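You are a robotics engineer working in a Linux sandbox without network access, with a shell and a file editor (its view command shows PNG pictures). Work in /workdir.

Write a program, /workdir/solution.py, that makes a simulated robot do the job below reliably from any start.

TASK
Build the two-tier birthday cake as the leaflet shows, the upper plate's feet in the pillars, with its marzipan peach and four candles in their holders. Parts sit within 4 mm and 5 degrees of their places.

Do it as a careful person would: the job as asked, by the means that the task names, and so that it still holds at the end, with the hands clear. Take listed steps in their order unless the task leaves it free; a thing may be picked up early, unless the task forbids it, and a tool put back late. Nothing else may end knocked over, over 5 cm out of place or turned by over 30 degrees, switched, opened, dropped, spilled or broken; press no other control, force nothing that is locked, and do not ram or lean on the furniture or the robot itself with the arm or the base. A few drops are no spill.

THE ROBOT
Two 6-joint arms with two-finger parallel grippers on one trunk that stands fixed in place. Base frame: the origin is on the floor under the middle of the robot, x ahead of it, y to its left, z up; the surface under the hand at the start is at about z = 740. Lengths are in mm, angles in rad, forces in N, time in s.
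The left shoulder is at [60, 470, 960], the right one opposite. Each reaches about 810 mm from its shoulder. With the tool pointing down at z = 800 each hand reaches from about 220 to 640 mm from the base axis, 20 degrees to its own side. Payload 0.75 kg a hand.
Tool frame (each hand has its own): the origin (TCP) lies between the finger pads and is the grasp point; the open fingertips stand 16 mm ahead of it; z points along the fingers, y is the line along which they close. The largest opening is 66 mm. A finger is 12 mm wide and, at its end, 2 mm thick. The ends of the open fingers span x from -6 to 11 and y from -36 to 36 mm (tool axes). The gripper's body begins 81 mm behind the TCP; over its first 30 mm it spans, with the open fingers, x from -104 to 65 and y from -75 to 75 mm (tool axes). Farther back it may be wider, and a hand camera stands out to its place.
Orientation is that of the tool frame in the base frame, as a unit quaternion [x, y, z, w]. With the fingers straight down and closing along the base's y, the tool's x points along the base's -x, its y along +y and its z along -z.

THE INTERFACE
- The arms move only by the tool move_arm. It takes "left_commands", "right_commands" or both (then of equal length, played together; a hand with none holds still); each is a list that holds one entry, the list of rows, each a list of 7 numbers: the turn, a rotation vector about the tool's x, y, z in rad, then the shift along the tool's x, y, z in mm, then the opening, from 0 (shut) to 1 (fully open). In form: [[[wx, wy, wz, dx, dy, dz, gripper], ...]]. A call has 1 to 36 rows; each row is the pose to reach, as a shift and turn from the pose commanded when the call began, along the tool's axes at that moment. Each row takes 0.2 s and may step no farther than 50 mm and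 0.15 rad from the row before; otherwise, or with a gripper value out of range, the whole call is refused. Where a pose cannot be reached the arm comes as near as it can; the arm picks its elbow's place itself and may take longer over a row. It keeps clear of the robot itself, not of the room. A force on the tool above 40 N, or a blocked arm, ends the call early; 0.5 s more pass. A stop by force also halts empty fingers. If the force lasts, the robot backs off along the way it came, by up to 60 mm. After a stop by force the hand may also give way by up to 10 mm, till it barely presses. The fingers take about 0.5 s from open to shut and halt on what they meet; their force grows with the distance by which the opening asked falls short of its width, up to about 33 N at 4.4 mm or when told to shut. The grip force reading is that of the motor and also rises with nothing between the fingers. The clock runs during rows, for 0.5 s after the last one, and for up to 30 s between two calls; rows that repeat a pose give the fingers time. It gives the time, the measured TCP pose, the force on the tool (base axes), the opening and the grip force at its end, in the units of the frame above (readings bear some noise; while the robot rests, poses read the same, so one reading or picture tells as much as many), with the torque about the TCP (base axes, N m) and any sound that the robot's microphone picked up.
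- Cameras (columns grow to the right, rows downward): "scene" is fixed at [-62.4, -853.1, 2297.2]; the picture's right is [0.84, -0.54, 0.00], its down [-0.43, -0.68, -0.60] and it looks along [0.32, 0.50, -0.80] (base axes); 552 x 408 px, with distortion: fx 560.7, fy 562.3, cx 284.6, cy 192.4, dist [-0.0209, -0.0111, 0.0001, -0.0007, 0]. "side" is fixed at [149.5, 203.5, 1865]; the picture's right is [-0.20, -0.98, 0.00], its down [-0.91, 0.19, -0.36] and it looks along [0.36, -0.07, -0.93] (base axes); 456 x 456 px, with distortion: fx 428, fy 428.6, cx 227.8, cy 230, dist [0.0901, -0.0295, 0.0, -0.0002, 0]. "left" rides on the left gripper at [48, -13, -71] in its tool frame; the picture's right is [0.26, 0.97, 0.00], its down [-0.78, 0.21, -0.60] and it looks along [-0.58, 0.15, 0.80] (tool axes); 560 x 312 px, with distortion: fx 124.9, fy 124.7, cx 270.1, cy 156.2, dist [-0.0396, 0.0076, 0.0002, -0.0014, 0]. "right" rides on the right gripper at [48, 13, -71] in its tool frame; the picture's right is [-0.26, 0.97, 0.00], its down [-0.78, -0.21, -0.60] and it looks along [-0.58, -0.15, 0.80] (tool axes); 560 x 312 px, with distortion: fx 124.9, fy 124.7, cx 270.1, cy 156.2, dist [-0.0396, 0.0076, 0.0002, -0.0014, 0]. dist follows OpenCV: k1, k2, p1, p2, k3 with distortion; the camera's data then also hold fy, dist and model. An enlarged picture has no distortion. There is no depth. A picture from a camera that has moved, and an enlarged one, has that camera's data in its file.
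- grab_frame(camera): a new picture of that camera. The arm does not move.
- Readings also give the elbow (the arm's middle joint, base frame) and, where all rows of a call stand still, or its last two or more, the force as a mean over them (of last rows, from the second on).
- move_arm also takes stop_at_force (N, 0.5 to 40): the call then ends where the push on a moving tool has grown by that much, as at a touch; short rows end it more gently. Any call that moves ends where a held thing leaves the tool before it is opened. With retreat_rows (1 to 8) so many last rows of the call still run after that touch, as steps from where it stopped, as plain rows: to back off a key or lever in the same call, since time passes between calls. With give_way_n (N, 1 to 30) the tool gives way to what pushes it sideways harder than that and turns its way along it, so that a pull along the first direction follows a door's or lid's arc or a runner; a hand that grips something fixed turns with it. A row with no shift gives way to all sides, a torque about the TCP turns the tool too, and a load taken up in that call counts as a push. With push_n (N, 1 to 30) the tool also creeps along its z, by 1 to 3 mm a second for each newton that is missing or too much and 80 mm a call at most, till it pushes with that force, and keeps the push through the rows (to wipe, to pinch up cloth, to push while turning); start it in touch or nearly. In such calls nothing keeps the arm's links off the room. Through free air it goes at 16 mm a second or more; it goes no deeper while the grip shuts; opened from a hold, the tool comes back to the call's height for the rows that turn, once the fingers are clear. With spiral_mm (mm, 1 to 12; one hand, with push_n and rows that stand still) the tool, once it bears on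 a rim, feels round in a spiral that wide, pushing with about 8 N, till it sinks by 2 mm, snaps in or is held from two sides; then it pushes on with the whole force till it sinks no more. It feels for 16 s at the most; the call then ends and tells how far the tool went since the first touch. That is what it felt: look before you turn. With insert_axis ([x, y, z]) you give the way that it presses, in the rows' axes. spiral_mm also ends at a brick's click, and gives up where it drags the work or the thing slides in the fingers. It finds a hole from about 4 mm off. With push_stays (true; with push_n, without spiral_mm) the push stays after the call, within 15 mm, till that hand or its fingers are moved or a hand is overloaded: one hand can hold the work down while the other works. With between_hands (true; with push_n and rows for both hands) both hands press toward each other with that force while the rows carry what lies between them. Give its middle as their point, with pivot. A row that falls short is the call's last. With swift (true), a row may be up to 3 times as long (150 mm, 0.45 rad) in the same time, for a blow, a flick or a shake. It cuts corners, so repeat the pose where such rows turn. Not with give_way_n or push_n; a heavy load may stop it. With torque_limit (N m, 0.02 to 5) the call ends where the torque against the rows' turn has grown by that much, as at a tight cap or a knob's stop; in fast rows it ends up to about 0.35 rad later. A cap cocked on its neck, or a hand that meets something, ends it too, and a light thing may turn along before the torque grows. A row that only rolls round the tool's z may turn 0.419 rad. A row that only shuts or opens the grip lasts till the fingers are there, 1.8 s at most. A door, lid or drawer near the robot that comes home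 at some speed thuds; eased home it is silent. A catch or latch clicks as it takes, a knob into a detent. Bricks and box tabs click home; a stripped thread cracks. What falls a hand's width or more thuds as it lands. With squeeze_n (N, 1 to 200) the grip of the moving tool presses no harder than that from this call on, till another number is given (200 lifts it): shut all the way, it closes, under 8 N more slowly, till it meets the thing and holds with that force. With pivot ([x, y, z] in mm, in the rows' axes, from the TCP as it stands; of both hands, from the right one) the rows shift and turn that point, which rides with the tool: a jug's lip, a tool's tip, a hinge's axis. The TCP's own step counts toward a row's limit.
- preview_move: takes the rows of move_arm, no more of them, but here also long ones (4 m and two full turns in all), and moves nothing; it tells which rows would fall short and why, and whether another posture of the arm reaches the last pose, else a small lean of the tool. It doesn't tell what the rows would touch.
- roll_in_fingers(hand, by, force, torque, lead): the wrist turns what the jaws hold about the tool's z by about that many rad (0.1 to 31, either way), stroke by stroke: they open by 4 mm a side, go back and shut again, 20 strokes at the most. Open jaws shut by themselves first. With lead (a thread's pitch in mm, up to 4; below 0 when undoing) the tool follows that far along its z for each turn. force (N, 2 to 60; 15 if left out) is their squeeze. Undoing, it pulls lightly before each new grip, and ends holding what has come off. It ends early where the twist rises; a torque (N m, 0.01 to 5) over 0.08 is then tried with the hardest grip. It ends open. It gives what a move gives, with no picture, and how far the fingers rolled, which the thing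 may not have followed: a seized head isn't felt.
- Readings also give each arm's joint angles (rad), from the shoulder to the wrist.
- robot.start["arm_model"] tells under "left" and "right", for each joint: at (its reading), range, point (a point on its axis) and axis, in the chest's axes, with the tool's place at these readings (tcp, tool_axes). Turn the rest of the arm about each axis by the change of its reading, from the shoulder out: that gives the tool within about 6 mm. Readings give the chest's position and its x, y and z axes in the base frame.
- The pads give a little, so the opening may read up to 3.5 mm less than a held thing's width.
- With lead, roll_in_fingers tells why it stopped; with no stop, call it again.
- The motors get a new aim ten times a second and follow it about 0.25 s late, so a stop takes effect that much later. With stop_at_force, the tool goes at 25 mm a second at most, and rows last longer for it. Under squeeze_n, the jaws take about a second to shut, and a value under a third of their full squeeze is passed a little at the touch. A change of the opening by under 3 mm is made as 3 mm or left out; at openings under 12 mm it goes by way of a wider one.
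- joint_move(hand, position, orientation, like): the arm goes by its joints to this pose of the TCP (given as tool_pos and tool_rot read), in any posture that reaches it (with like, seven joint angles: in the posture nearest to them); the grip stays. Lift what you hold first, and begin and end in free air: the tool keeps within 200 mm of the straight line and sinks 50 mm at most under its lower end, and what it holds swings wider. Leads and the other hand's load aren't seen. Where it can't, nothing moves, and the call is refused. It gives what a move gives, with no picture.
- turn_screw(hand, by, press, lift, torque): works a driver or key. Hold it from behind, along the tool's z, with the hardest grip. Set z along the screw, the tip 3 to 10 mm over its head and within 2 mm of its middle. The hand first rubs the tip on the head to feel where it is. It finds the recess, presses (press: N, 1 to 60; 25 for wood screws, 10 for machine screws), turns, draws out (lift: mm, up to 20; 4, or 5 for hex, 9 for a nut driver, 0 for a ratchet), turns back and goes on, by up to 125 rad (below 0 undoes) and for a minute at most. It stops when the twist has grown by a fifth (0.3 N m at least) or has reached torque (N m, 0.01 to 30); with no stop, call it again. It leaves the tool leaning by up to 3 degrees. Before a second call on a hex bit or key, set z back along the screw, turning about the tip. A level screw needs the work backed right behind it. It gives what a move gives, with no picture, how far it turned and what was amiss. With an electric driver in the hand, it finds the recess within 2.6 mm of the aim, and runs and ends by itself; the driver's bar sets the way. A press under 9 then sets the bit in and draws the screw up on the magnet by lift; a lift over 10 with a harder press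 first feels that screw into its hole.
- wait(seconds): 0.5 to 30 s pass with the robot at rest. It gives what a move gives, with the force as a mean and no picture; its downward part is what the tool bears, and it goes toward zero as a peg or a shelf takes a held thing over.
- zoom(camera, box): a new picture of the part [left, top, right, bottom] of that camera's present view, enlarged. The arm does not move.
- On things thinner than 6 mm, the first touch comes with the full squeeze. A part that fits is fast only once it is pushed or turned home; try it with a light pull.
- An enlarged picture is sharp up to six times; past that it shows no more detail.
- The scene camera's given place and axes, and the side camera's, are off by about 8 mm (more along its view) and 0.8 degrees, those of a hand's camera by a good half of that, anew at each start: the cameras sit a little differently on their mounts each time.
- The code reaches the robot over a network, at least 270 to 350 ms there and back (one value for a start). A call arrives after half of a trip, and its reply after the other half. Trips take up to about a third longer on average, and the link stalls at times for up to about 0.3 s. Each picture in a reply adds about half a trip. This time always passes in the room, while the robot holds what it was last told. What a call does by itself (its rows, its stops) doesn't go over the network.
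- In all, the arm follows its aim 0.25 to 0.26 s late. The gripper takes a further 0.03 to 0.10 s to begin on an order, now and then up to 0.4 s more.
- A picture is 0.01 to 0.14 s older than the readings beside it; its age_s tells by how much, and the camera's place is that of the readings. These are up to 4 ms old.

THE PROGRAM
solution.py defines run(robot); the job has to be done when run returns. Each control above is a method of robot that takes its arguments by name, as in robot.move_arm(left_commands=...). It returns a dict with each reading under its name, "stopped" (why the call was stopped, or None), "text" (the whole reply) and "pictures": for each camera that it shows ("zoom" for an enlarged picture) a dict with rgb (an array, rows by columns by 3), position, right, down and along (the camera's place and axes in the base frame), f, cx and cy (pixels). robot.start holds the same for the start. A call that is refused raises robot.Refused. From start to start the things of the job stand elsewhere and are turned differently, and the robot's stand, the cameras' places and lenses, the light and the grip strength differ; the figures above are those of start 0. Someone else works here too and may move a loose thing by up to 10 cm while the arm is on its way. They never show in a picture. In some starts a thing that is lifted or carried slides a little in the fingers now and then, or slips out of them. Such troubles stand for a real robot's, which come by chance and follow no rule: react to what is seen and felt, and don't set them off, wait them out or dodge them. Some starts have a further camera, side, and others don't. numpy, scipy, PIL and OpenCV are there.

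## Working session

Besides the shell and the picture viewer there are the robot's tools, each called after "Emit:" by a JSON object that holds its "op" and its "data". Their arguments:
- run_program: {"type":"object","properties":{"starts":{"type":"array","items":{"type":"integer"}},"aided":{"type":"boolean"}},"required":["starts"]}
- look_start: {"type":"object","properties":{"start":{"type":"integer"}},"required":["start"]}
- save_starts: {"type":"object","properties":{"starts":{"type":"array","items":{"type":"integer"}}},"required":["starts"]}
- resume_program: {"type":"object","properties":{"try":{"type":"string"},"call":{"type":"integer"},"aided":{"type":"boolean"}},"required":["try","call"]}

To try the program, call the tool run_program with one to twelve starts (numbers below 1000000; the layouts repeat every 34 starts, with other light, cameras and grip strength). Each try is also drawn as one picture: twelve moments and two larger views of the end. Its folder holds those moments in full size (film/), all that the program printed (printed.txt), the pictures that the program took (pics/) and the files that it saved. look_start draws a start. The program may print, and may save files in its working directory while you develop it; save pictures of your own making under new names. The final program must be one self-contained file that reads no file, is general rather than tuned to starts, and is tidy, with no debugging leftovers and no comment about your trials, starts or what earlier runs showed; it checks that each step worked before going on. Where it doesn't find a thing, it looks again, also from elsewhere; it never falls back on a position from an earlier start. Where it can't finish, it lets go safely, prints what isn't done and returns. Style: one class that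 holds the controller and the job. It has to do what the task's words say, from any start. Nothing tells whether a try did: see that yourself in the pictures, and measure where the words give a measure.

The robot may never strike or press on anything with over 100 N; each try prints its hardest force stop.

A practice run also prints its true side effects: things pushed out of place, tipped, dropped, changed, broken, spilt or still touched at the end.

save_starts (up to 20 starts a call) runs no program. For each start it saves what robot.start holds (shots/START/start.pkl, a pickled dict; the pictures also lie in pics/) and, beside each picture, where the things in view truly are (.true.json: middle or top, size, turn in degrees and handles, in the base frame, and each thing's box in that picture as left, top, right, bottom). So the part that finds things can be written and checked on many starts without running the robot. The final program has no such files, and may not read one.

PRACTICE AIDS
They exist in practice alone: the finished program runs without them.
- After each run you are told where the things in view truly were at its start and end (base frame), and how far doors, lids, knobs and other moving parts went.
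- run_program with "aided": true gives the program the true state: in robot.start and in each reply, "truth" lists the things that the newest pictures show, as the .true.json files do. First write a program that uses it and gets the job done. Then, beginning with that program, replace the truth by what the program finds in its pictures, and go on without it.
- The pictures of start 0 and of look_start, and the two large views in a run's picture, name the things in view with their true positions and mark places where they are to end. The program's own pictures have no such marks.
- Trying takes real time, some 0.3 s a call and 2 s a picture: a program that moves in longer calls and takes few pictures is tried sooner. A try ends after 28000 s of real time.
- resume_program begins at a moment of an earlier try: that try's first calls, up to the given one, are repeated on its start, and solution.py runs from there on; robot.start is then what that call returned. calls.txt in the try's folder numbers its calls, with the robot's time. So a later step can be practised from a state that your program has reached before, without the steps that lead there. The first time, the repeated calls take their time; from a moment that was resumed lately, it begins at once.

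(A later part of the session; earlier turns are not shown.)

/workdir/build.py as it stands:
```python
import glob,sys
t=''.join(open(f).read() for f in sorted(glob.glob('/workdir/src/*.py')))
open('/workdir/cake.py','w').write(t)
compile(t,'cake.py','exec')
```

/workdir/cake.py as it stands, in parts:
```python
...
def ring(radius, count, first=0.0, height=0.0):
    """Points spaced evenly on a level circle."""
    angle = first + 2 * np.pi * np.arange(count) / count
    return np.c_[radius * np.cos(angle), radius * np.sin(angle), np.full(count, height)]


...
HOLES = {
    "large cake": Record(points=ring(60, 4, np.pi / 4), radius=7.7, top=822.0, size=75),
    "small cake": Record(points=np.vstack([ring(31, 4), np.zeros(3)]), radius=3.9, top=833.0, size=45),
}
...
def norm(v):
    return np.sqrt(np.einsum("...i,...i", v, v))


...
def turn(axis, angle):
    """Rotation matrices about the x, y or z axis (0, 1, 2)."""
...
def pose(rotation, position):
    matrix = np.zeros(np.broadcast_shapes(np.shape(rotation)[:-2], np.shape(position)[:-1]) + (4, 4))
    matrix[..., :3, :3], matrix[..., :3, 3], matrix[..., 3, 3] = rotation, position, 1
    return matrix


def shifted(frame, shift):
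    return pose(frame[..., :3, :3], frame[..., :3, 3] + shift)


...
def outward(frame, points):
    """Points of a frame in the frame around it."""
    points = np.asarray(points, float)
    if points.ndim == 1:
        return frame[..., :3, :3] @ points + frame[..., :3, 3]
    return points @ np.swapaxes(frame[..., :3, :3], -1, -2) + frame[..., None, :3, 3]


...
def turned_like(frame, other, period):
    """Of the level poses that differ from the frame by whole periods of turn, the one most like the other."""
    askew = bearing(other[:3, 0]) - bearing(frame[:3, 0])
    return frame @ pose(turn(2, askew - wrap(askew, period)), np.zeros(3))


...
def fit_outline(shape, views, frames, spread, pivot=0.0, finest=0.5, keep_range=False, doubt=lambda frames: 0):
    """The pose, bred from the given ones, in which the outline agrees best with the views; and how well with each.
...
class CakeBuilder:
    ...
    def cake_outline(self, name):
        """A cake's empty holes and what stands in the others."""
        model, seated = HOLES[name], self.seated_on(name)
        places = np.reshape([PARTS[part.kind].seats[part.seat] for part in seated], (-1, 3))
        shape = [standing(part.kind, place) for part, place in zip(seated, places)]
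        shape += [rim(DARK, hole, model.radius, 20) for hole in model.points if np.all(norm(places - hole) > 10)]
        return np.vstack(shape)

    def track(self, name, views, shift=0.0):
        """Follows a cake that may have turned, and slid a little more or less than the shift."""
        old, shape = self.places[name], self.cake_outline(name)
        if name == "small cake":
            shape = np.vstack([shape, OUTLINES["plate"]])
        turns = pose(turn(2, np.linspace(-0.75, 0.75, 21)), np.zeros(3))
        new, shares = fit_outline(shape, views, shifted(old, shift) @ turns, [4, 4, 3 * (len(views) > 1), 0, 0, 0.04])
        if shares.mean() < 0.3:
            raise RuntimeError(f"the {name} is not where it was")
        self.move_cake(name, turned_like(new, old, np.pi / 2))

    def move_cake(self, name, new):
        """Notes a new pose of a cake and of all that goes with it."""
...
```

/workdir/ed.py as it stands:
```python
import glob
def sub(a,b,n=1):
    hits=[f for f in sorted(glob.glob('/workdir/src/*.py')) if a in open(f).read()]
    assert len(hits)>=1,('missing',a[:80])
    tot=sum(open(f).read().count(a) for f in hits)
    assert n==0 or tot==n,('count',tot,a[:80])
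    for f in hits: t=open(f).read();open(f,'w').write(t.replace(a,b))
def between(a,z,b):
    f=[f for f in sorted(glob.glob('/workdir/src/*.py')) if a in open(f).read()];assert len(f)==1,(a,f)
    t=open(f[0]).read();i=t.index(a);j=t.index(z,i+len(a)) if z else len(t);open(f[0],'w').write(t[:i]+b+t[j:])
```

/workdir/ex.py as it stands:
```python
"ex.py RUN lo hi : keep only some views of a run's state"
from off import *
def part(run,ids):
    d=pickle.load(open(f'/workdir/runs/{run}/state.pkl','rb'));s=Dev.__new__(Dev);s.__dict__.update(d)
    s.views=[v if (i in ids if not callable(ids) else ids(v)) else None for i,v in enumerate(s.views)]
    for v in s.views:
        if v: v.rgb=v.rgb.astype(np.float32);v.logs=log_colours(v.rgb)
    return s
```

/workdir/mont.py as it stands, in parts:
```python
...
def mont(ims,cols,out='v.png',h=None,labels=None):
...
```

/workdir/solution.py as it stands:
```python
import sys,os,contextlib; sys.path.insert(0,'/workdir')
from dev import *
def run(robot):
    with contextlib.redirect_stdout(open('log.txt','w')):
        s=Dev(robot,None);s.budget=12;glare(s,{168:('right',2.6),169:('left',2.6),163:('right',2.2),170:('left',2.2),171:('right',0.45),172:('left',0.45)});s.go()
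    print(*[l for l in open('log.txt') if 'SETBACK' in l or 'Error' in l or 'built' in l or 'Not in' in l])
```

Emit:
{"op": "run_program", "data": {"starts": [149,163,168,169,170,171,172,173,174,175,176,177]}}

```text
start 149: the program ran to its end; ended at 2165 s after 1628 calls; force stops 0; side effects: none; picture: runs/067_start149/film.png
truly, at the start (base frame, mm): cake pillar middle [533.0, 293.0, 803.0], turned -102.0 degrees; cake pillar middle [523.0, 244.0, 803.0], turned -102.0 degrees; cake pillar middle [582.0, 282.0, 803.0], turned -102.0 degrees; cake pillar middle [572.0, 233.0, 803.0], turned -102.0 degrees; small cake middle [599.0, 428.0, 804.0], turned -91.0 degrees; candle holder middle [643.0, -231.0, 748.0], turned 145.0 degrees; birthday candle middle [569.0, -138.0, 776.0], turned -92.0 degrees; candle holder middle [527.0, -414.0, 748.0], turned 98.0 degrees; birthday candle middle [567.0, -183.0, 776.0], turned -92.0 degrees; candle holder middle [562.0, -422.0, 748.0], turned 116.0 degrees; birthday candle middle [565.0, -228.0, 776.0], turned -92.0 degrees; candle holder middle [457.0, -389.0, 748.0], turned 93.0 degrees; birthday candle middle [564.0, -273.0, 776.0], turned -92.0 degrees; marzipan peach middle [386.0, -246.0, 749.0], turned 137.0 degrees; candle block middle [541.0, -224.0, 753.0], turned -92.0 degrees; large cake middle [579.0, 30.0, 781.0], turned -90.0 degrees
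truly, at the end (base frame, mm): cake pillar middle [622.0, -12.0, 815.0], turned -53.0 degrees; cake pillar middle [622.0, 73.0, 815.0], turned -71.0 degrees; cake pillar middle [537.0, 73.0, 815.0], turned -134.0 degrees; cake pillar middle [537.0, -12.0, 815.0], turned -167.0 degrees; small cake middle [580.0, 31.0, 891.0], turned -90.0 degrees; candle holder middle [549.0, 32.0, 917.0], turned 141.0 degrees; birthday candle middle [611.0, 32.0, 952.0], turned -75.0 degrees; candle holder middle [580.0, 62.0, 917.0], turned 51.0 degrees; birthday candle middle [580.0, 0.0, 952.0], turned -77.0 degrees; candle holder middle [580.0, 0.0, 917.0], turned 175.0 degrees; birthday candle middle [581.0, 62.0, 952.0], turned -65.0 degrees; candle holder middle [612.0, 31.0, 917.0], turned 112.0 degrees; birthday candle middle [549.0, 32.0, 952.0], turned -54.0 degrees; marzipan peach middle [579.0, 31.0, 923.0], turned 166.0 degrees; pillar block middle [550.0, 264.0, 760.0], turned -102.0 degrees; wooden riser middle [600.0, 428.0, 763.0], turned -91.0 degrees
#499 v100 SETBACK RuntimeError('the pillar is not home in its seat') ['fill', 'insert']
 #1158 v189 SETBACK RuntimeError('the holder does not lie as it did') ['fill', 'fetch', 'pick']
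 The cake is built.

start 163: the program ran to its end; ended at 2031 s after 1566 calls; force stops 0; side effects: none; picture: runs/067_start163/film.png
truly, at the start (base frame, mm): cake pillar middle [406.0, 277.0, 803.0], turned -109.0 degrees; cake pillar middle [390.0, 230.0, 803.0], turned -109.0 degrees; cake pillar middle [453.0, 261.0, 803.0], turned -109.0 degrees; cake pillar middle [437.0, 213.0, 803.0], turned -109.0 degrees; small cake middle [618.0, 416.0, 804.0], turned -96.0 degrees; candle holder middle [389.0, -102.0, 748.0], turned -60.0 degrees; birthday candle middle [509.0, -163.0, 776.0], turned -90.0 degrees; candle holder middle [560.0, -296.0, 748.0], turned 35.0 degrees; birthday candle middle [509.0, -208.0, 776.0], turned -90.0 degrees; candle holder middle [436.0, -302.0, 763.0], turned -5.0 degrees; birthday candle middle [509.0, -253.0, 776.0], turned -90.0 degrees; candle holder middle [403.0, -268.0, 748.0], turned -8.0 degrees; birthday candle middle [509.0, -298.0, 776.0], turned -90.0 degrees; marzipan peach middle [599.0, -319.0, 749.0], turned 130.0 degrees; pillar block middle [421.0, 245.0, 760.0], turned -109.0 degrees; large cake middle [529.0, 30.0, 781.0], turned -90.0 degrees
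truly, at the end (base frame, mm): cake pillar middle [487.0, -13.0, 815.0], turned -60.0 degrees; cake pillar middle [487.0, 72.0, 815.0], turned -86.0 degrees; cake pillar middle [571.0, 72.0, 815.0], turned -89.0 degrees; cake pillar middle [571.0, -12.0, 815.0], turned 135.0 degrees; small cake middle [529.0, 30.0, 891.0], turned -90.0 degrees; candle holder middle [560.0, 31.0, 917.0], turned 169.0 degrees; birthday candle middle [560.0, 31.0, 952.0], turned -61.0 degrees; candle holder middle [529.0, 0.0, 917.0], turned 144.0 degrees; birthday candle middle [530.0, 0.0, 952.0], turned -68.0 degrees; candle holder middle [498.0, 30.0, 917.0], turned 14.0 degrees; birthday candle middle [529.0, 61.0, 952.0], turned -49.0 degrees; candle holder middle [529.0, 61.0, 917.0], turned -18.0 degrees; birthday candle middle [499.0, 30.0, 952.0], turned 175.0 degrees; marzipan peach middle [529.0, 30.0, 923.0], turned 18.0 degrees; pillar block middle [420.0, 246.0, 760.0], turned -109.0 degrees; candle block middle [483.0, -252.0, 753.0], turned -90.0 degrees
#184 v46 SETBACK RuntimeError('the pillar block was not found') ['survey', 'take_stock', 'find_block']
 The cake is built.

start 168: the program ran to its end; ended at 1332 s after 983 calls; force stops 0; side effects: pc upper is still touched; picture: runs/067_start168/film.png
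truly, at the start (base frame, mm): cake pillar middle [450.0, 356.0, 803.0], turned -78.0 degrees; cake pillar middle [461.0, 307.0, 803.0], turned -78.0 degrees; cake pillar middle [499.0, 367.0, 803.0], turned -78.0 degrees; cake pillar middle [510.0, 318.0, 803.0], turned -78.0 degrees; small cake middle [634.0, 491.0, 804.0], turned -86.0 degrees; candle holder middle [367.0, 226.0, 748.0], turned -160.0 degrees; candle holder middle [409.0, -292.0, 748.0], turned 75.0 degrees; candle holder middle [612.0, -117.0, 748.0], turned -105.0 degrees; birthday candle middle [480.0, -151.0, 776.0], turned -95.0 degrees; candle holder middle [548.0, -251.0, 748.0], turned 12.0 degrees; birthday candle middle [476.0, -196.0, 776.0], turned -95.0 degrees; marzipan peach middle [550.0, -118.0, 749.0], turned 104.0 degrees; candle block middle [455.0, -147.0, 753.0], turned -95.0 degrees; large cake middle [529.0, 130.0, 781.0], turned -90.0 degrees; pillar block middle [480.0, 337.0, 760.0], turned -78.0 degrees
truly, at the end (base frame, mm): cake pillar middle [571.0, 173.0, 815.0], turned -56.0 degrees; cake pillar middle [487.0, 88.0, 815.0], turned -94.0 degrees; cake pillar middle [571.0, 88.0, 815.0], turned -58.0 degrees; cake pillar middle [487.0, 173.0, 815.0], turned -87.0 degrees; small cake middle [619.0, 488.0, 971.0], turned -85.0 degrees; candle holder middle [367.0, 226.0, 748.0], turned -160.0 degrees; birthday candle middle [487.0, -61.0, 776.0], turned -95.0 degrees; candle holder middle [409.0, -292.0, 748.0], turned 75.0 degrees; birthday candle middle [483.0, -106.0, 776.0], turned -95.0 degrees; candle holder middle [612.0, -117.0, 748.0], turned -105.0 degrees; birthday candle middle [480.0, -151.0, 776.0], turned -95.0 degrees; candle holder middle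 [548.0, -251.0, 748.0], turned 12.0 degrees; birthday candle middle [476.0, -196.0, 776.0], turned -95.0 degrees; marzipan peach middle [550.0, -118.0, 749.0], turned 104.0 degrees; wooden riser middle [636.0, 492.0, 763.0], turned -85.0 degrees; large cake middle [529.0, 130.0, 781.0], turned -90.0 degrees
#582 v104 SETBACK RuntimeError('the large cake is not where it was') ['stack', 'lower_plate', 'track']
 #595 v107 SETBACK RuntimeError('the large cake is not where it was') ['stack', 'lower_plate', 'track']
 #608 v110 SETBACK RuntimeError('the large cake is not where it was') ['stack', 'lower_plate', 'track']
 #701 v118 SETBACK RuntimeError('the large cake is not where it was') ['stack', 'lower_plate', 'track']
 #714 v121 SETBACK RuntimeError('the large cake is not where it was') ['stack', 'lower_plate', 'track']
 #728 v124 SETBACK RuntimeError('the large cake is not where it was') ['stack', 'lower_plate', 'track']
 #838 v133 SETBACK RuntimeError('the large cake is not where it was') ['stack', 'lower_plate', 'track']
 #853 v136 SETBACK RuntimeError('the large cake is not where it was') ['stack', 'lower_plate', 'track']
 #867 v139 SETBACK RuntimeError('the large cake is not where it was') ['stack', 'lower_plate', 'track']
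 #956 v147 SETBACK RuntimeError('the large cake is not where it was') ['stack', 'lower_plate', 'track']
 #969 v150 SETBACK RuntimeError('the large cake is not where it was') ['stack', 'lower_plate', 'track']
 #983 v153 SETBACK RuntimeError('the large cake is not where it was') ['stack', 'lower_plate', 'track']

start 169: the program ran to its end; ended at 1739 s after 1308 calls; force stops 0; side effects: none; picture: runs/067_start169/film.png
truly, at the start (base frame, mm): cake pillar middle [564.0, 239.0, 803.0], turned -57.0 degrees; cake pillar middle [591.0, 197.0, 803.0], turned -57.0 degrees; cake pillar middle [606.0, 266.0, 803.0], turned -57.0 degrees; cake pillar middle [633.0, 224.0, 803.0], turned -57.0 degrees; small cake middle [481.0, 415.0, 804.0], turned -110.0 degrees; candle holder middle [435.0, -431.0, 748.0], turned 110.0 degrees; candle holder middle [574.0, -147.0, 748.0], turned -156.0 degrees; candle holder middle [388.0, -282.0, 748.0], turned -76.0 degrees; candle holder middle [596.0, -201.0, 748.0], turned 19.0 degrees; marzipan peach middle [315.0, -213.0, 749.0], turned 0.0 degrees; candle block middle [496.0, -268.0, 753.0], turned -92.0 degrees; large cake middle [529.0, 30.0, 781.0], turned -90.0 degrees
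truly, at the end (base frame, mm): cake pillar middle [572.0, 72.0, 815.0], turned -32.0 degrees; cake pillar middle [487.0, -13.0, 815.0], turned -71.0 degrees; cake pillar middle [572.0, -12.0, 815.0], turned -47.0 degrees; cake pillar middle [487.0, 72.0, 815.0], turned -93.0 degrees; small cake middle [530.0, 29.0, 891.0], turned -180.0 degrees; candle holder middle [562.0, 29.0, 917.0], turned 178.0 degrees; birthday candle middle [562.0, 29.0, 952.0], turned -54.0 degrees; candle holder middle [499.0, 30.0, 917.0], turned 145.0 degrees; birthday candle middle [530.0, -2.0, 952.0], turned -74.0 degrees; candle holder middle [530.0, -2.0, 917.0], turned 146.0 degrees; birthday candle middle [531.0, 61.0, 952.0], turned -53.0 degrees; candle holder middle [531.0, 60.0, 917.0], turned -50.0 degrees; birthday candle middle [499.0, 30.0, 952.0], turned -175.0 degrees; marzipan peach middle [530.0, 30.0, 923.0], turned -64.0 degrees; wooden riser middle [482.0, 416.0, 763.0], turned -110.0 degrees; candle block middle [494.0, -267.0, 753.0], turned -92.0 degrees
#970 v162 SETBACK RuntimeError('the holder does not go into its seat') ['fill', 'insert']
 The cake is built.

start 170: the program ran to its end; ended at 1699 s after 1345 calls; force stops 0; side effects: none; picture: runs/067_start170/film.png
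truly, at the start (base frame, mm): cake pillar middle [474.0, 350.0, 803.0], turned -91.0 degrees; cake pillar middle [473.0, 300.0, 803.0], turned -91.0 degrees; cake pillar middle [524.0, 349.0, 803.0], turned -91.0 degrees; cake pillar middle [523.0, 299.0, 803.0], turned -91.0 degrees; small cake middle [703.0, 450.0, 804.0], turned -64.0 degrees; candle holder middle [516.0, -359.0, 748.0], turned 93.0 degrees; birthday candle middle [523.0, -86.0, 776.0], turned -85.0 degrees; candle holder middle [598.0, -310.0, 748.0], turned -40.0 degrees; birthday candle middle [527.0, -131.0, 776.0], turned -85.0 degrees; candle holder middle [440.0, -15.0, 748.0], turned 86.0 degrees; birthday candle middle [531.0, -176.0, 776.0], turned -85.0 degrees; candle holder middle [658.0, -225.0, 748.0], turned 80.0 degrees; birthday candle middle [535.0, -220.0, 776.0], turned -85.0 degrees; marzipan peach middle [377.0, -230.0, 749.0], turned 159.0 degrees; candle block middle [506.0, -175.0, 753.0], turned -85.0 degrees; pillar block middle [499.0, 324.0, 760.0], turned -91.0 degrees
truly, at the end (base frame, mm): cake pillar middle [621.0, 122.0, 815.0], turned -52.0 degrees; cake pillar middle [536.0, 37.0, 815.0], turned -63.0 degrees; cake pillar middle [621.0, 37.0, 815.0], turned -58.0 degrees; cake pillar middle [536.0, 122.0, 815.0], turned -80.0 degrees; small cake middle [579.0, 79.0, 891.0], turned -90.0 degrees; candle holder middle [609.0, 78.0, 917.0], turned 143.0 degrees; birthday candle middle [578.0, 48.0, 952.0], turned -73.0 degrees; candle holder middle [578.0, 48.0, 917.0], turned 158.0 degrees; birthday candle middle [609.0, 78.0, 952.0], turned -37.0 degrees; candle holder middle [579.0, 110.0, 917.0], turned -19.0 degrees; birthday candle middle [579.0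, 110.0, 952.0], turned -50.0 degrees; candle holder middle [548.0, 80.0, 917.0], turned 18.0 degrees; birthday candle middle [548.0, 80.0, 952.0], turned -1.0 degrees; marzipan peach middle [579.0, 79.0, 923.0], turned -123.0 degrees; pillar block middle [494.0, 324.0, 760.0], turned -90.0 degrees; candle block middle [506.0, -176.0, 753.0], turned -85.0 degrees
The cake is built.

start 171: the program ran to its end; ended at 1818 s after 1346 calls; force stops 0; side effects: none; picture: runs/067_start171/film.png
truly, at the start (base frame, mm): cake pillar middle [415.0, 265.0, 803.0], turned -91.0 degrees; cake pillar middle [415.0, 215.0, 803.0], turned -91.0 degrees; cake pillar middle [465.0, 264.0, 803.0], turned -91.0 degrees; cake pillar middle [465.0, 214.0, 803.0], turned -91.0 degrees; small cake middle [473.0, 388.0, 804.0], turned -83.0 degrees; candle holder middle [556.0, -305.0, 748.0], turned 139.0 degrees; birthday candle middle [509.0, -163.0, 776.0], turned -90.0 degrees; candle holder middle [396.0, -166.0, 748.0], turned 23.0 degrees; birthday candle middle [509.0, -208.0, 776.0], turned -90.0 degrees; candle holder middle [536.0, -131.0, 748.0], turned 68.0 degrees; birthday candle middle [509.0, -253.0, 776.0], turned -90.0 degrees; candle holder middle [550.0, -177.0, 748.0], turned 1.0 degrees; birthday candle middle [509.0, -298.0, 776.0], turned -90.0 degrees; marzipan peach middle [418.0, -196.0, 755.0], turned -115.0 degrees; pillar block middle [440.0, 239.0, 760.0], turned -91.0 degrees; large cake middle [529.0, 30.0, 781.0], turned -90.0 degrees
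truly, at the end (base frame, mm): cake pillar middle [571.0, -13.0, 815.0], turned -79.0 degrees; cake pillar middle [486.0, -14.0, 815.0], turned -104.0 degrees; cake pillar middle [571.0, 72.0, 815.0], turned -131.0 degrees; cake pillar middle [486.0, 71.0, 815.0], turned -76.0 degrees; small cake middle [529.0, 28.0, 891.0], turned -180.0 degrees; candle holder middle [529.0, -3.0, 917.0], turned 179.0 degrees; birthday candle middle [561.0, 28.0, 952.0], turned -60.0 degrees; candle holder middle [560.0, 28.0, 917.0], turned -22.0 degrees; birthday candle middle [529.0, -3.0, 952.0], turned -69.0 degrees; candle holder middle [497.0, 28.0, 917.0], turned 72.0 degrees; birthday candle middle [529.0, 59.0, 952.0], turned -50.0 degrees; candle holder middle [529.0, 59.0, 917.0], turned 17.0 degrees; birthday candle middle [497.0, 29.0, 952.0], turned 168.0 degrees; marzipan peach middle [529.0, 29.0, 923.0], turned -103.0 degrees; wooden riser middle [474.0, 388.0, 763.0], turned -83.0 degrees; pillar block middle [440.0, 240.0, 760.0], turned -91.0 degrees
#850 v129 SETBACK RuntimeError('the holder slipped out of the left hand') ['fill', 'insert', 'glide', 'check_move']
 The cake is built.

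start 172: the program ran to its end; ended at 1914 s after 1360 calls; force stops 0; side effects: none; picture: runs/067_start172/film.png
truly, at the start (base frame, mm): cake pillar middle [388.0, 261.0, 803.0], turned -101.0 degrees; cake pillar middle [378.0, 212.0, 803.0], turned -101.0 degrees; cake pillar middle [437.0, 252.0, 803.0], turned -101.0 degrees; cake pillar middle [427.0, 203.0, 803.0], turned -101.0 degrees; small cake middle [485.0, 409.0, 804.0], turned -117.0 degrees; candle holder middle [346.0, -391.0, 748.0], turned -38.0 degrees; birthday candle middle [383.0, -165.0, 776.0], turned -77.0 degrees; candle holder middle [584.0, -203.0, 748.0], turned 17.0 degrees; birthday candle middle [394.0, -209.0, 776.0], turned -77.0 degrees; candle holder middle [559.0, -368.0, 748.0], turned 78.0 degrees; birthday candle middle [404.0, -253.0, 776.0], turned -77.0 degrees; candle holder middle [515.0, -431.0, 748.0], turned 157.0 degrees; birthday candle middle [414.0, -297.0, 776.0], turned -77.0 degrees; marzipan peach middle [482.0, -502.0, 749.0], turned 24.0 degrees; pillar block middle [407.0, 232.0, 760.0], turned -101.0 degrees; large cake middle [529.0, 30.0, 781.0], turned -90.0 degrees
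truly, at the end (base frame, mm): cake pillar middle [487.0, 73.0, 815.0], turned 111.0 degrees; cake pillar middle [572.0, -12.0, 815.0], turned 153.0 degrees; cake pillar middle [487.0, -12.0, 815.0], turned 101.0 degrees; cake pillar middle [572.0, 73.0, 815.0], turned 178.0 degrees; small cake middle [530.0, 31.0, 891.0], turned -90.0 degrees; candle holder middle [562.0, 32.0, 917.0], turned -158.0 degrees; birthday candle middle [499.0, 32.0, 952.0], turned -173.0 degrees; candle holder middle [499.0, 32.0, 917.0], turned 77.0 degrees; birthday candle middle [562.0, 31.0, 952.0], turned -98.0 degrees; candle holder middle [530.0, 63.0, 917.0], turned 171.0 degrees; birthday candle middle [530.0, 1.0, 952.0], turned -108.0 degrees; candle holder middle [531.0, 0.0, 917.0], turned -175.0 degrees; birthday candle middle [530.0, 63.0, 952.0], turned -163.0 degrees; marzipan peach middle [530.0, 31.0, 923.0], turned -82.0 degrees; wooden riser middle [487.0, 407.0, 763.0], turned -116.0 degrees; candle block middle [379.0, -256.0, 753.0], turned -77.0 degrees
The cake is built.

start 173: the program ran to its end; ended at 1571 s after 1225 calls; force stops 0; side effects: none; picture: runs/067_start173/film.png
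truly, at the start (base frame, mm): cake pillar middle [460.0, 267.0, 803.0], turned -96.0 degrees; cake pillar middle [455.0, 218.0, 803.0], turned -96.0 degrees; cake pillar middle [510.0, 262.0, 803.0], turned -96.0 degrees; cake pillar middle [504.0, 212.0, 803.0], turned -96.0 degrees; small cake middle [665.0, 276.0, 804.0], turned -70.0 degrees; candle holder middle [546.0, -238.0, 747.0], turned 81.0 degrees; birthday candle middle [509.0, -162.0, 776.0], turned -90.0 degrees; candle holder middle [605.0, -262.0, 748.0], turned -36.0 degrees; birthday candle middle [509.0, -207.0, 776.0], turned -90.0 degrees; candle holder middle [393.0, -233.0, 748.0], turned 175.0 degrees; birthday candle middle [509.0, -252.0, 776.0], turned -90.0 degrees; candle holder middle [418.0, -156.0, 747.0], turned -169.0 degrees; birthday candle middle [509.0, -297.0, 776.0], turned -90.0 degrees; marzipan peach middle [417.0, -236.0, 749.0], turned -163.0 degrees; large cake middle [529.0, 30.0, 781.0], turned -90.0 degrees; pillar block middle [482.0, 240.0, 760.0], turned -96.0 degrees
truly, at the end (base frame, mm): cake pillar middle [571.0, -13.0, 815.0], turned -30.0 degrees; cake pillar middle [571.0, 72.0, 815.0], turned -94.0 degrees; cake pillar middle [486.0, 72.0, 815.0], turned 3.0 degrees; cake pillar middle [486.0, -13.0, 815.0], turned -166.0 degrees; small cake middle [528.0, 28.0, 891.0], turned -90.0 degrees; candle holder middle [497.0, 28.0, 917.0], turned 97.0 degrees; birthday candle middle [560.0, 29.0, 952.0], turned -60.0 degrees; candle holder middle [529.0, -3.0, 917.0], turned 164.0 degrees; birthday candle middle [529.0, -3.0, 952.0], turned -75.0 degrees; candle holder middle [529.0, 59.0, 917.0], turned -25.0 degrees; birthday candle middle [529.0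, 59.0, 952.0], turned -52.0 degrees; candle holder middle [560.0, 28.0, 917.0], turned -52.0 degrees; birthday candle middle [497.0, 28.0, 952.0], turned -179.0 degrees; marzipan peach middle [529.0, 28.0, 923.0], turned -159.0 degrees; candle block middle [483.0, -250.0, 753.0], turned -90.0 degrees; pillar block middle [481.0, 240.0, 760.0], turned -97.0 degrees
The cake is built.

start 174: the program ran to its end; ended at 1917 s after 1444 calls; force stops 0; side effects: none; picture: runs/067_start174/film.png
truly, at the start (base frame, mm): cake pillar middle [430.0, 341.0, 803.0], turned -124.0 degrees; cake pillar middle [402.0, 299.0, 803.0], turned -124.0 degrees; cake pillar middle [471.0, 313.0, 803.0], turned -124.0 degrees; cake pillar middle [443.0, 271.0, 803.0], turned -124.0 degrees; small cake middle [662.0, 294.0, 804.0], turned -87.0 degrees; candle holder middle [533.0, -289.0, 748.0], turned -74.0 degrees; birthday candle middle [456.0, -90.0, 776.0], turned -75.0 degrees; candle holder middle [424.0, -282.0, 748.0], turned -177.0 degrees; birthday candle middle [468.0, -134.0, 776.0], turned -75.0 degrees; candle holder middle [569.0, -339.0, 748.0], turned -137.0 degrees; birthday candle middle [480.0, -177.0, 776.0], turned -75.0 degrees; candle holder middle [398.0, -329.0, 748.0], turned -15.0 degrees; birthday candle middle [491.0, -221.0, 776.0], turned -75.0 degrees; marzipan peach middle [536.0, -387.0, 749.0], turned -35.0 degrees; candle block middle [455.0, -181.0, 753.0], turned -75.0 degrees; large cake middle [529.0, 80.0, 781.0], turned -90.0 degrees
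truly, at the end (base frame, mm): cake pillar middle [486.0, 37.0, 815.0], turned -103.0 degrees; cake pillar middle [486.0, 122.0, 815.0], turned -180.0 degrees; cake pillar middle [571.0, 122.0, 815.0], turned -176.0 degrees; cake pillar middle [571.0, 37.0, 815.0], turned 101.0 degrees; small cake middle [527.0, 79.0, 891.0], turned -90.0 degrees; candle holder middle [496.0, 79.0, 917.0], turned 119.0 degrees; birthday candle middle [558.0, 80.0, 952.0], turned -11.0 degrees; candle holder middle [527.0, 110.0, 917.0], turned -154.0 degrees; birthday candle middle [527.0, 47.0, 952.0], turned -32.0 degrees; candle holder middle [558.0, 80.0, 917.0], turned 24.0 degrees; birthday candle middle [527.0, 110.0, 952.0], turned -38.0 degrees; candle holder middle [527.0, 47.0, 917.0], turned 178.0 degrees; birthday candle middle [496.0, 79.0, 952.0], turned -49.0 degrees; marzipan peach middle [527.0, 79.0, 923.0], turned -122.0 degrees; pillar block middle [432.0, 307.0, 760.0], turned -125.0 degrees; candle block middle [454.0, -186.0, 753.0], turned -75.0 degrees
#923 v146 SETBACK RuntimeError('the holder does not lie as it did') ['fill', 'fetch', 'pick']
 The cake is built.

start 175: the program ran to its end; ended at 1977 s after 1473 calls; force stops 0; side effects: none; picture: runs/067_start175/film.png
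truly, at the start (base frame, mm): cake pillar middle [505.0, 402.0, 803.0], turned -105.0 degrees; cake pillar middle [492.0, 353.0, 803.0], turned -105.0 degrees; cake pillar middle [554.0, 389.0, 803.0], turned -105.0 degrees; cake pillar middle [541.0, 341.0, 803.0], turned -105.0 degrees; small cake middle [491.0, 524.0, 804.0], turned -92.0 degrees; candle holder middle [421.0, -250.0, 748.0], turned -75.0 degrees; birthday candle middle [526.0, -7.0, 776.0], turned -69.0 degrees; candle holder middle [372.0, 204.0, 748.0], turned 39.0 degrees; birthday candle middle [542.0, -49.0, 776.0], turned -69.0 degrees; candle holder middle [367.0, -118.0, 748.0], turned 66.0 degrees; birthday candle middle [557.0, -91.0, 776.0], turned -69.0 degrees; candle holder middle [442.0, 15.0, 755.0], turned -134.0 degrees; birthday candle middle [573.0, -133.0, 776.0], turned -69.0 degrees; marzipan peach middle [367.0, 152.0, 749.0], turned 12.0 degrees; candle block middle [533.0, -97.0, 753.0], turned -69.0 degrees; large cake middle [529.0, 180.0, 781.0], turned -90.0 degrees
truly, at the end (base frame, mm): cake pillar middle [487.0, 138.0, 815.0], turned -88.0 degrees; cake pillar middle [571.0, 138.0, 815.0], turned -78.0 degrees; cake pillar middle [487.0, 223.0, 815.0], turned -123.0 degrees; cake pillar middle [571.0, 222.0, 815.0], turned -96.0 degrees; small cake middle [529.0, 180.0, 891.0], turned -90.0 degrees; candle holder middle [529.0, 211.0, 917.0], turned -48.0 degrees; birthday candle middle [561.0, 180.0, 952.0], turned -150.0 degrees; candle holder middle [561.0, 180.0, 917.0], turned -35.0 degrees; birthday candle middle [529.0, 150.0, 952.0], turned -120.0 degrees; candle holder middle [529.0, 150.0, 917.0], turned 164.0 degrees; birthday candle middle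 [529.0, 211.0, 952.0], turned -126.0 degrees; candle holder middle [499.0, 180.0, 917.0], turned 126.0 degrees; birthday candle middle [499.0, 180.0, 952.0], turned -148.0 degrees; marzipan peach middle [529.0, 181.0, 923.0], turned 84.0 degrees; pillar block middle [523.0, 372.0, 760.0], turned -105.0 degrees; wooden riser middle [493.0, 523.0, 763.0], turned -91.0 degrees
#532 v100 SETBACK RuntimeError('the pillar does not go into its seat') ['fill', 'insert']
 The cake is built.

start 176: the program ran to its end; ended at 1690 s after 1278 calls; force stops 0; side effects: none; picture: runs/067_start176/film.png
truly, at the start (base frame, mm): cake pillar middle [462.0, 284.0, 803.0], turned -111.0 degrees; cake pillar middle [444.0, 237.0, 803.0], turned -111.0 degrees; cake pillar middle [509.0, 266.0, 803.0], turned -111.0 degrees; cake pillar middle [491.0, 220.0, 803.0], turned -111.0 degrees; small cake middle [705.0, 378.0, 804.0], turned -67.0 degrees; candle holder middle [490.0, -173.0, 747.0], turned 15.0 degrees; birthday candle middle [590.0, -139.0, 776.0], turned -94.0 degrees; candle holder middle [542.0, -416.0, 748.0], turned 127.0 degrees; birthday candle middle [587.0, -184.0, 776.0], turned -94.0 degrees; candle holder middle [638.0, -321.0, 748.0], turned 166.0 degrees; birthday candle middle [584.0, -229.0, 776.0], turned -94.0 degrees; candle holder middle [435.0, -336.0, 748.0], turned 173.0 degrees; birthday candle middle [582.0, -274.0, 776.0], turned -94.0 degrees; marzipan peach middle [497.0, -58.0, 754.0], turned -67.0 degrees; candle block middle [560.0, -225.0, 753.0], turned -94.0 degrees; pillar block middle [476.0, 252.0, 760.0], turned -111.0 degrees
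truly, at the end (base frame, mm): cake pillar middle [621.0, 72.0, 815.0], turned -51.0 degrees; cake pillar middle [536.0, -13.0, 815.0], turned -46.0 degrees; cake pillar middle [622.0, -13.0, 815.0], turned -25.0 degrees; cake pillar middle [536.0, 72.0, 815.0], turned -93.0 degrees; small cake middle [579.0, 29.0, 891.0], turned -90.0 degrees; candle holder middle [610.0, 29.0, 917.0], turned -137.0 degrees; birthday candle middle [610.0, 29.0, 952.0], turned -84.0 degrees; candle holder middle [580.0, 60.0, 917.0], turned 36.0 degrees; birthday candle middle [579.0, -3.0, 952.0], turned -85.0 degrees; candle holder middle [548.0, 28.0, 917.0], turned 137.0 degrees; birthday candle middle [580.0, 60.0, 952.0], turned -73.0 degrees; candle holder middle [579.0, -3.0, 917.0], turned 175.0 degrees; birthday candle middle [547.0, 28.0, 952.0], turned -57.0 degrees; marzipan peach middle [579.0, 28.0, 923.0], turned -156.0 degrees; pillar block middle [472.0, 254.0, 760.0], turned -111.0 degrees; candle block middle [559.0, -226.0, 753.0], turned -94.0 degrees
The cake is built.

start 177: the program ran to its end; ended at 1728 s after 1287 calls; force stops 0; side effects: none; picture: runs/067_start177/film.png
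truly, at the start (base frame, mm): cake pillar middle [520.0, 250.0, 803.0], turned -88.0 degrees; cake pillar middle [521.0, 200.0, 803.0], turned -88.0 degrees; cake pillar middle [570.0, 252.0, 803.0], turned -88.0 degrees; cake pillar middle [571.0, 202.0, 803.0], turned -88.0 degrees; small cake middle [629.0, 400.0, 804.0], turned -128.0 degrees; candle holder middle [434.0, -16.0, 748.0], turned 12.0 degrees; birthday candle middle [625.0, -156.0, 776.0], turned -106.0 degrees; candle holder middle [404.0, -103.0, 748.0], turned -66.0 degrees; birthday candle middle [612.0, -199.0, 776.0], turned -106.0 degrees; candle holder middle [559.0, -119.0, 763.0], turned -50.0 degrees; birthday candle middle [599.0, -242.0, 776.0], turned -106.0 degrees; candle holder middle [575.0, -428.0, 748.0], turned 132.0 degrees; birthday candle middle [587.0, -286.0, 776.0], turned -106.0 degrees; marzipan peach middle [468.0, -389.0, 749.0], turned 12.0 degrees; pillar block middle [546.0, 226.0, 760.0], turned -88.0 degrees; large cake middle [579.0, 30.0, 781.0], turned -90.0 degrees
truly, at the end (base frame, mm): cake pillar middle [621.0, 73.0, 815.0], turned -43.0 degrees; cake pillar middle [536.0, -12.0, 815.0], turned -78.0 degrees; cake pillar middle [621.0, -13.0, 815.0], turned -26.0 degrees; cake pillar middle [536.0, 72.0, 815.0], turned -101.0 degrees; small cake middle [579.0, 29.0, 891.0], turned 180.0 degrees; candle holder middle [579.0, -2.0, 917.0], turned 141.0 degrees; birthday candle middle [548.0, 30.0, 952.0], turned -139.0 degrees; candle holder middle [579.0, 60.0, 917.0], turned 4.0 degrees; birthday candle middle [611.0, 29.0, 952.0], turned -49.0 degrees; candle holder middle [548.0, 30.0, 917.0], turned -93.0 degrees; birthday candle middle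 [579.0, -2.0, 952.0], turned -93.0 degrees; candle holder middle [611.0, 29.0, 917.0], turned 35.0 degrees; birthday candle middle [578.0, 60.0, 952.0], turned -75.0 degrees; marzipan peach middle [579.0, 29.0, 923.0], turned -27.0 degrees; pillar block middle [541.0, 228.0, 760.0], turned -88.0 degrees; wooden riser middle [630.0, 400.0, 763.0], turned -128.0 degrees
The cake is built.
```

```bash
cd /workdir; cp cake.py solution.py; cp -r src src_067; grep -E "track|plate" runs/067_start168/log.txt | cut -c1-200 | head -24; grep -E "track|plate" runs/067_start149/log.txt | cut -c1-220 | head -14; python3 - <<'E'
from ex import *
ims=[];lab=[]
s=part('067_start168',{103,106,109,117})
for i in (103,106,109,117):
    v=s.views[i];ims.append(v.rgb[:,:,::-1].astype(np.uint8).copy());lab.append(f'168 {i} {v.tag} {v.camera}')
del s
s=part('067_start149',lambda v:v.tag in('lower_plate','sight_plate') and v.camera=='right')
for i,v in enumerate(s.views):
    if v: ims.append(v.rgb[:,:,::-1].astype(np.uint8).copy());lab.append(f'149 {i} {v.tag} {v.camera}')
mont(ims,3,h=312,labels=lab)
E
```

```text
#516 v99  track large cake [-0.18 -0.34  0.    0.39] [0.53 0.6 ]
#525 v101  track small cake [ 0.29  0.06 -0.23 -0.01] [0.65 0.81]
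#530 v102  f37 plate [636.6, 491.2, 784.3] t0.0@0 in tool [  2.78 -43.03 116.35] [0.28 0.17 0.49 0.   0.   0.56] [0.37]
#555 v103  f38 plate [618.2, 490.0, 785.4] t0.0@0 in tool [  3.7  -22.12  50.21] [-0.85 -0.37  1.58  0.    0.    0.66] [0.32]
#582 v104  track large cake [0. 0. 0. 0.] [0.23]
#582 v104 SETBACK RuntimeError('the large cake is not where it was') ['stack', 'lower_plate', 'track']
#591 v106  track large cake [-0.4   1.12  0.   -0.51] [0.42 0.27]
#595 v107  track large cake [0. 0. 0. 0.] [0.25]
#595 v107 SETBACK RuntimeError('the large cake is not where it was') ['stack', 'lower_plate', 'track']
#605 v109  track large cake [-0.19 -0.44  0.    0.39] [0.45 0.37]
#608 v110  track large cake [0. 0. 0. 0.] [0.3]
#608 v110 SETBACK RuntimeError('the large cake is not where it was') ['stack', 'lower_plate', 'track']
#617 v112  track large cake [ 0.73 -0.03  0.   -0.22] [0.28 0.5 ]
#651 v114  track large cake [-0.91 -0.83  0.   -0.09] [0.65 0.61]
#659 v116  track small cake [ 2.68 -0.76 -1.87 -0.89] [0.71 0.79]
#665 v117  f55 plate [620.4, 489.2, 785.6] t0.0@0 in tool [  4.07  38.27 115.93] [-0.51 -0.06  2.09  0.    0.    0.71] [0.47]
#701 v118  track large cake [0. 0. 0. 0.] [0.21]
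#701 v118 SETBACK RuntimeError('the large cake is not where it was') ['stack', 'lower_plate', 'track']
#710 v120  track large cake [0.64 1.48 0.   0.3 ] [0.25 0.44]
#714 v121  track large cake [0. 0. 0. 0.] [0.26]
#714 v121 SETBACK RuntimeError('the large cake is not where it was') ['stack', 'lower_plate', 'track']
#724 v123  track large cake [-0.36 -1.02  0.   -0.75] [0.29 0.5 ]
#728 v124  track large cake [0. 0. 0. 0.] [0.19]
#728 v124 SETBACK RuntimeError('the large cake is not where it was') ['stack', 'lower_plate', 'track']
#517 v102  track large cake [0.94 0.04 0.   0.24] [0.56 0.66]
#605 v117  track large cake [-0.27 -0.84  0.   -0.1 ] [0.68 0.68]
#613 v119  track small cake [ 0.1  -0.11 -0.11 -0.02] [0.67 0.8 ]
#619 v120  f61 plate [599.6, 425.1, 784.5] t0.0@-0 in tool [  3.17 -41.33 116.63] [ 0.19 -0.08  0.65  0.    0.    0.62] [0.44]
#645 v121  f62 plate [579.9, 429.4, 785.2] t0.0@-0 in tool [  4.32 -22.12  48.98] [-2.57  1.8   1.33  0.    0.    0.13] [0.34]
#673 v122  track large cake [0.12 1.46 0.   0.17] [0.34]
#686 v123  f63 plate [577.8, 26.5, 909.9] t0.2@-137 in tool [  1.65 -21.51  30.77] [-0.84 -1.71  2.49  0.15 -0.15 -0.32] [0.43]
#696 v124  f64 plate [578.4, 29.9, 886.0] t1.1@-55 in tool [  2.04 -21.04  30.96] [ 0.54  0.1   0.46  0.29  0.36 -0.04] [0.42]
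#727 v126  track small cake [ 0.21  0.41  0.06 -0.18] [0.62 0.68]
#1175 v191  track small cake [-0.    0.41  0.14  0.21] [0.6  0.56]
#1434 v235  track small cake [-0.93 -0.1   0.67 -0.8 ] [0.61 0.56]
#1619 v264  track small cake [-0.05 -0.39 -0.47  0.3 ] [0.5  0.53]
```

View /workdir/v.png

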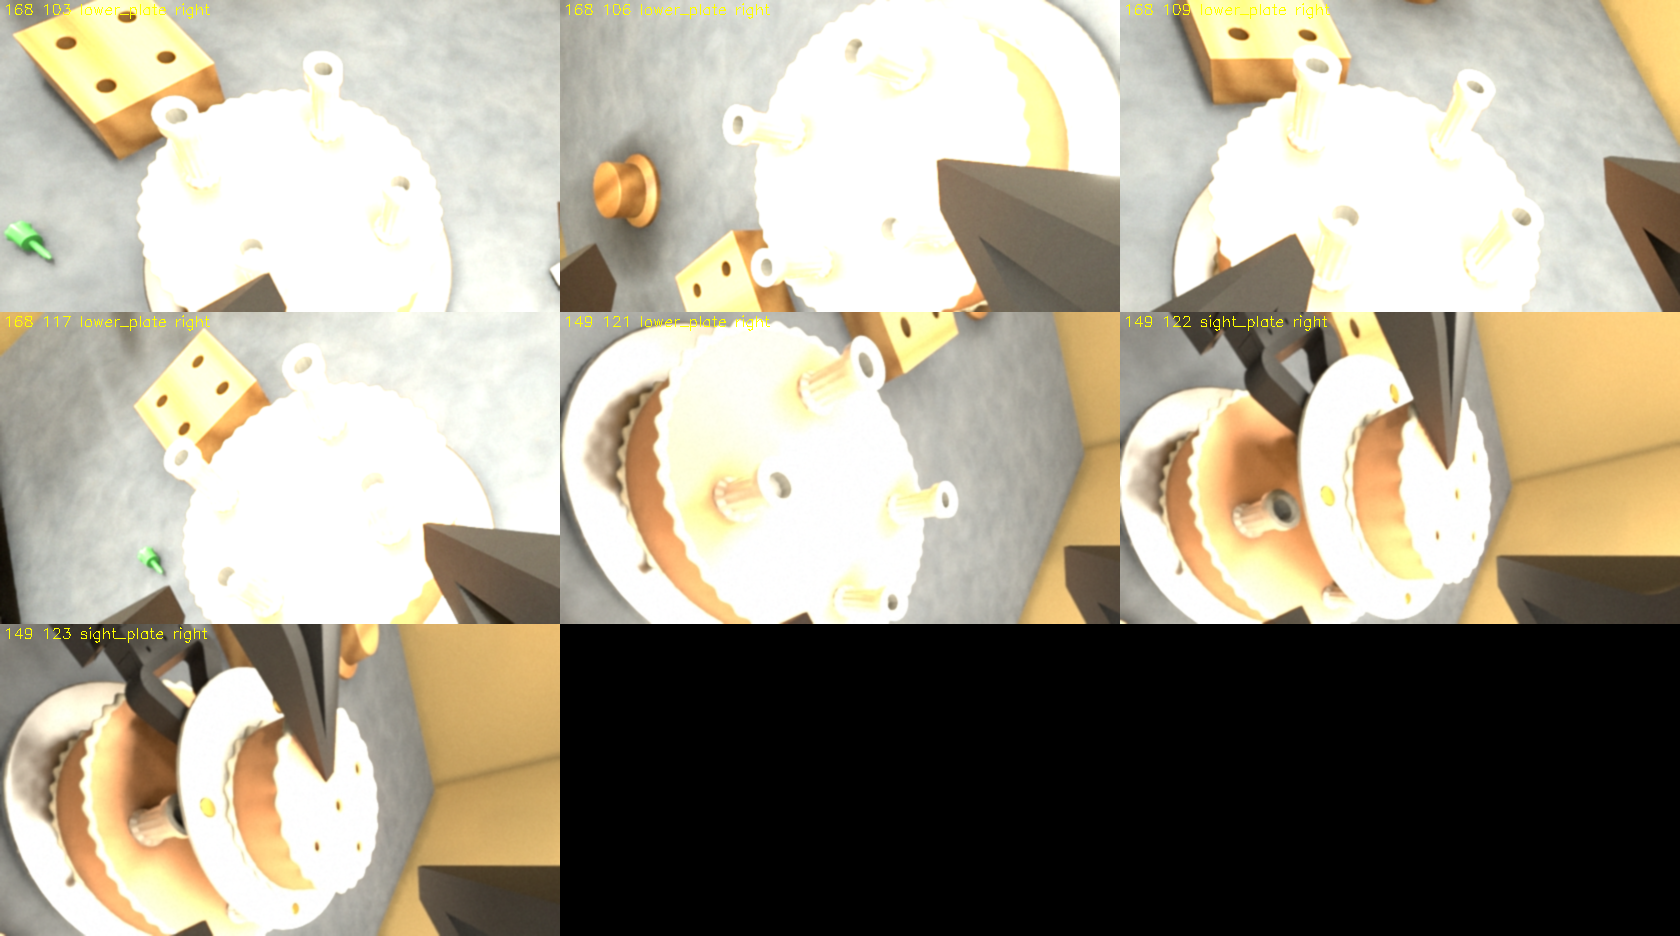

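```bash
cd /workdir; ls runs/067_start168/*.pkl | head -30 | tr '\n' ' '; cat > t12.py <<'E'
from ex import *
rng=np.random.default_rng(1)
for run,ids in (('067_start168',[103,106,109,117,120,123]),('067_start149',[121])):
    s=part(run,set(ids));old=s.places['large cake'];shape=s.cake_outline('large cake')
    turns=pose(turn(2,np.linspace(-.75,.75,21)),np.zeros(3))
    def tr(g,v):
        new,sh=fit_outline(shape,[v],g@turns,[4,4,0,0,0,.04]);new=turned_like(new,g,np.pi/2)
        return norm(outward(new-g,HOLES['large cake'].points)).max(),sh[0],norm((new-old)[:2,3])
    for i in ids:
        v=s.views[i];print(run,i,np.round(tr(old,v),2))
        r=[]
        for k in range(25):
            d=np.r_[ring(rng.uniform(8,100),1,rng.uniform(0,6.3))[0][:2],0];r.append(tr(shifted(old@pose(turn(2,rng.normal()*.2),np.zeros(3)),d),v))
        r=np.array(r);bad=r[r[:,2]>4];print('   false: min moved',bad[:,0].min().round(1),'max share',bad[:,1].max().round(2),'passes',np.sum(bad[:,1]>np.minimum(.14+.02*bad[:,0],.3)),len(bad))
E
python3 t12.py
```

```text
runs/067_start168/m242.pkl runs/067_start168/m325.pkl runs/067_start168/m384.pkl runs/067_start168/m442.pkl runs/067_start168/m503.pkl runs/067_start168/m582.pkl runs/067_start168/m595.pkl runs/067_start168/m608.pkl runs/067_start168/m701.pkl runs/067_start168/m714.pkl runs/067_start168/m728.pkl runs/067_start168/m838.pkl runs/067_start168/m853.pkl runs/067_start168/m867.pkl runs/067_start168/m956.pkl runs/067_start168/m969.pkl runs/067_start168/m983.pkl runs/067_start168/state.pkl 067_start168 103 [1.5  0.22 0.91]
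   false: min moved 20.4 max share 0.23 passes 0 21
067_start168 106 [2.35 0.25 2.24]
   false: min moved 8.0 max share 0.26 passes 0 22
067_start168 109 [1.67 0.29 1.67]
   false: min moved 22.4 max share 0.33 passes 1 22
067_start168 117 [2.3  0.21 1.74]
   false: min moved 6.2 max share 0.18 passes 0 16
067_start168 120 [2.09 0.26 2.02]
   false: min moved 5.1 max share 0.31 passes 2 22
067_start168 123 [0.98 0.19 0.29]
   false: min moved 5.2 max share 0.25 passes 0 23
067_start149 121 [1.15 0.34 0.65]
   false: min moved 12.5 max share 0.29 passes 0 22
```

```bash
cd /workdir; python3 - <<'E'
from ed import *
sub('''        """Follows a cake that may have turned, and slid a little more or less than the shift."""''','''        """Follows a cake that may have turned, and slid a little more or less than the shift. The farther it seems
        to have gone, the more plainly it must be seen."""''')
sub('''        if shares.mean() < 0.3:
            raise RuntimeError(f"the {name} is not where it was")
        self.move_cake(name, turned_like(new, old, np.pi / 2))
''','''        new = turned_like(new, old, np.pi / 2)
        if shares.mean() < min(0.14 + 0.02 * norm(outward(new - old, HOLES[name].points)).max(), 0.3):
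            raise RuntimeError(f"the {name} is not where it was")
        self.move_cake(name, new)
''')
E
python3 build.py; cp cake.py solution.py; cp -r src src_068; cp cake.py final_068.py; awk 'length>120' solution.py; python3 -m pyflakes solution.py 2>&1 | head; wc -l solution.py; sed -n 1,75p solution.py
```

```text
python3.13: No module named pyflakes
1920 solution.py
"""Builds the two-tier birthday cake of the leaflet.

Lengths are in mm and angles in rad. Poses are 4 x 4 matrices in the base frame.
"""
import itertools
from types import SimpleNamespace as Record

import cv2
import numpy as np
from scipy import ndimage
from scipy.optimize import least_squares
from scipy.sparse.csgraph import dijkstra
from scipy.spatial.transform import Rotation

UP = np.array([0.0, 0.0, 1.0])
TABLE = 740.0

# The arms. The third of the seven joint readings is a dummy.
JOINTS = [0, 1, 3, 4, 5, 6]
UPPER_ARM, FOREARM, HAND, ELBOW_BEND = 305.85, 300.0, 199.7, 0.196
FINGERTIP, PAD_MIDDLE, WIDEST = 15.3, 3.3, 66.0
CAMERA = np.array([48.0, 12.7, -71.0])
LEVERS = np.array([600.0, 600.0, 450.0, 200.0, 220.0, 120.0])  # how far a turn of each joint moves the hand
AMPLE = 25.0  # more room than this is not reckoned
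SPARE = 9.0  # how much wider than a part the fingers open to take it
STANDOFF, LIFT = 40.0, 48.0  # how far behind and above a grasp the free air begins
THERE, BEHIND, ABOVE = range(3)
TRIES = 3  # after so many tries at its seat a part is laid down and taken anew
TIER = 49.0  # from the plate's underside to the top of the small cake
CLASP, GENTLE = 45.0, 8  # opening and greatest squeeze with which that tier is held
OVER_RIM, AT_RIM = (90, LIFT, 22, WIDEST), (90, -7, 22, WIDEST)  # where the hand comes to the plate; see under_plate
FRICTION = np.array([3.2, 20.0, 7.5, 4.0, 5.0, 4.0]) / 1000
SCATTER = np.array([0.7, 0.7, 1.2, 2.0, 2.0, 2.5]) / 1000
SOFTNESS = np.array([0.0, 47.5, 19.0, 45.0, 45.0, 0.0]) / 1e6
# Expected size of an arm's errors: joint offsets, sag, shift and tilt of its foot, camera mount.
ARM_SPREAD = np.r_[0.01, 0.01, 0.01, 0.04, 0.05, 0.07, 0.01, 0.01, [8.0] * 3, 0.004, 0.004, [7.0] * 3, [0.007] * 3]


def ring(radius, count, first=0.0, height=0.0):
    """Points spaced evenly on a level circle."""
    angle = first + 2 * np.pi * np.arange(count) / count
    return np.c_[radius * np.cos(angle), radius * np.sin(angle), np.full(count, height)]


# Things that are known by the holes in their top; the origin of each is the middle of that top.
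HOLES = {
    "large cake": Record(points=ring(60, 4, np.pi / 4), radius=7.7, top=822.0, size=75),
    "small cake": Record(points=np.vstack([ring(31, 4), np.zeros(3)]), radius=3.9, top=833.0, size=45),
}


# ---------------------------------------------------------------- geometry

def norm(v):
    return np.sqrt(np.einsum("...i,...i", v, v))


def unit(v):
    v = np.asarray(v, float)
    return v / np.maximum(norm(v), 1e-12)[..., None]


def turn(axis, angle):
    """Rotation matrices about the x, y or z axis (0, 1, 2)."""
    i, j = (axis + 1) % 3, (axis + 2) % 3
    matrix = np.zeros(np.shape(angle) + (3, 3))
    matrix[..., axis, axis] = 1
    matrix[..., i, i] = matrix[..., j, j] = np.cos(angle)
    matrix[..., j, i] = np.sin(angle)
    matrix[..., i, j] = -np.sin(angle)
    return matrix


def spin(vector):
    return cv2.Rodrigues(np.asarray(vector, float))[0]
```

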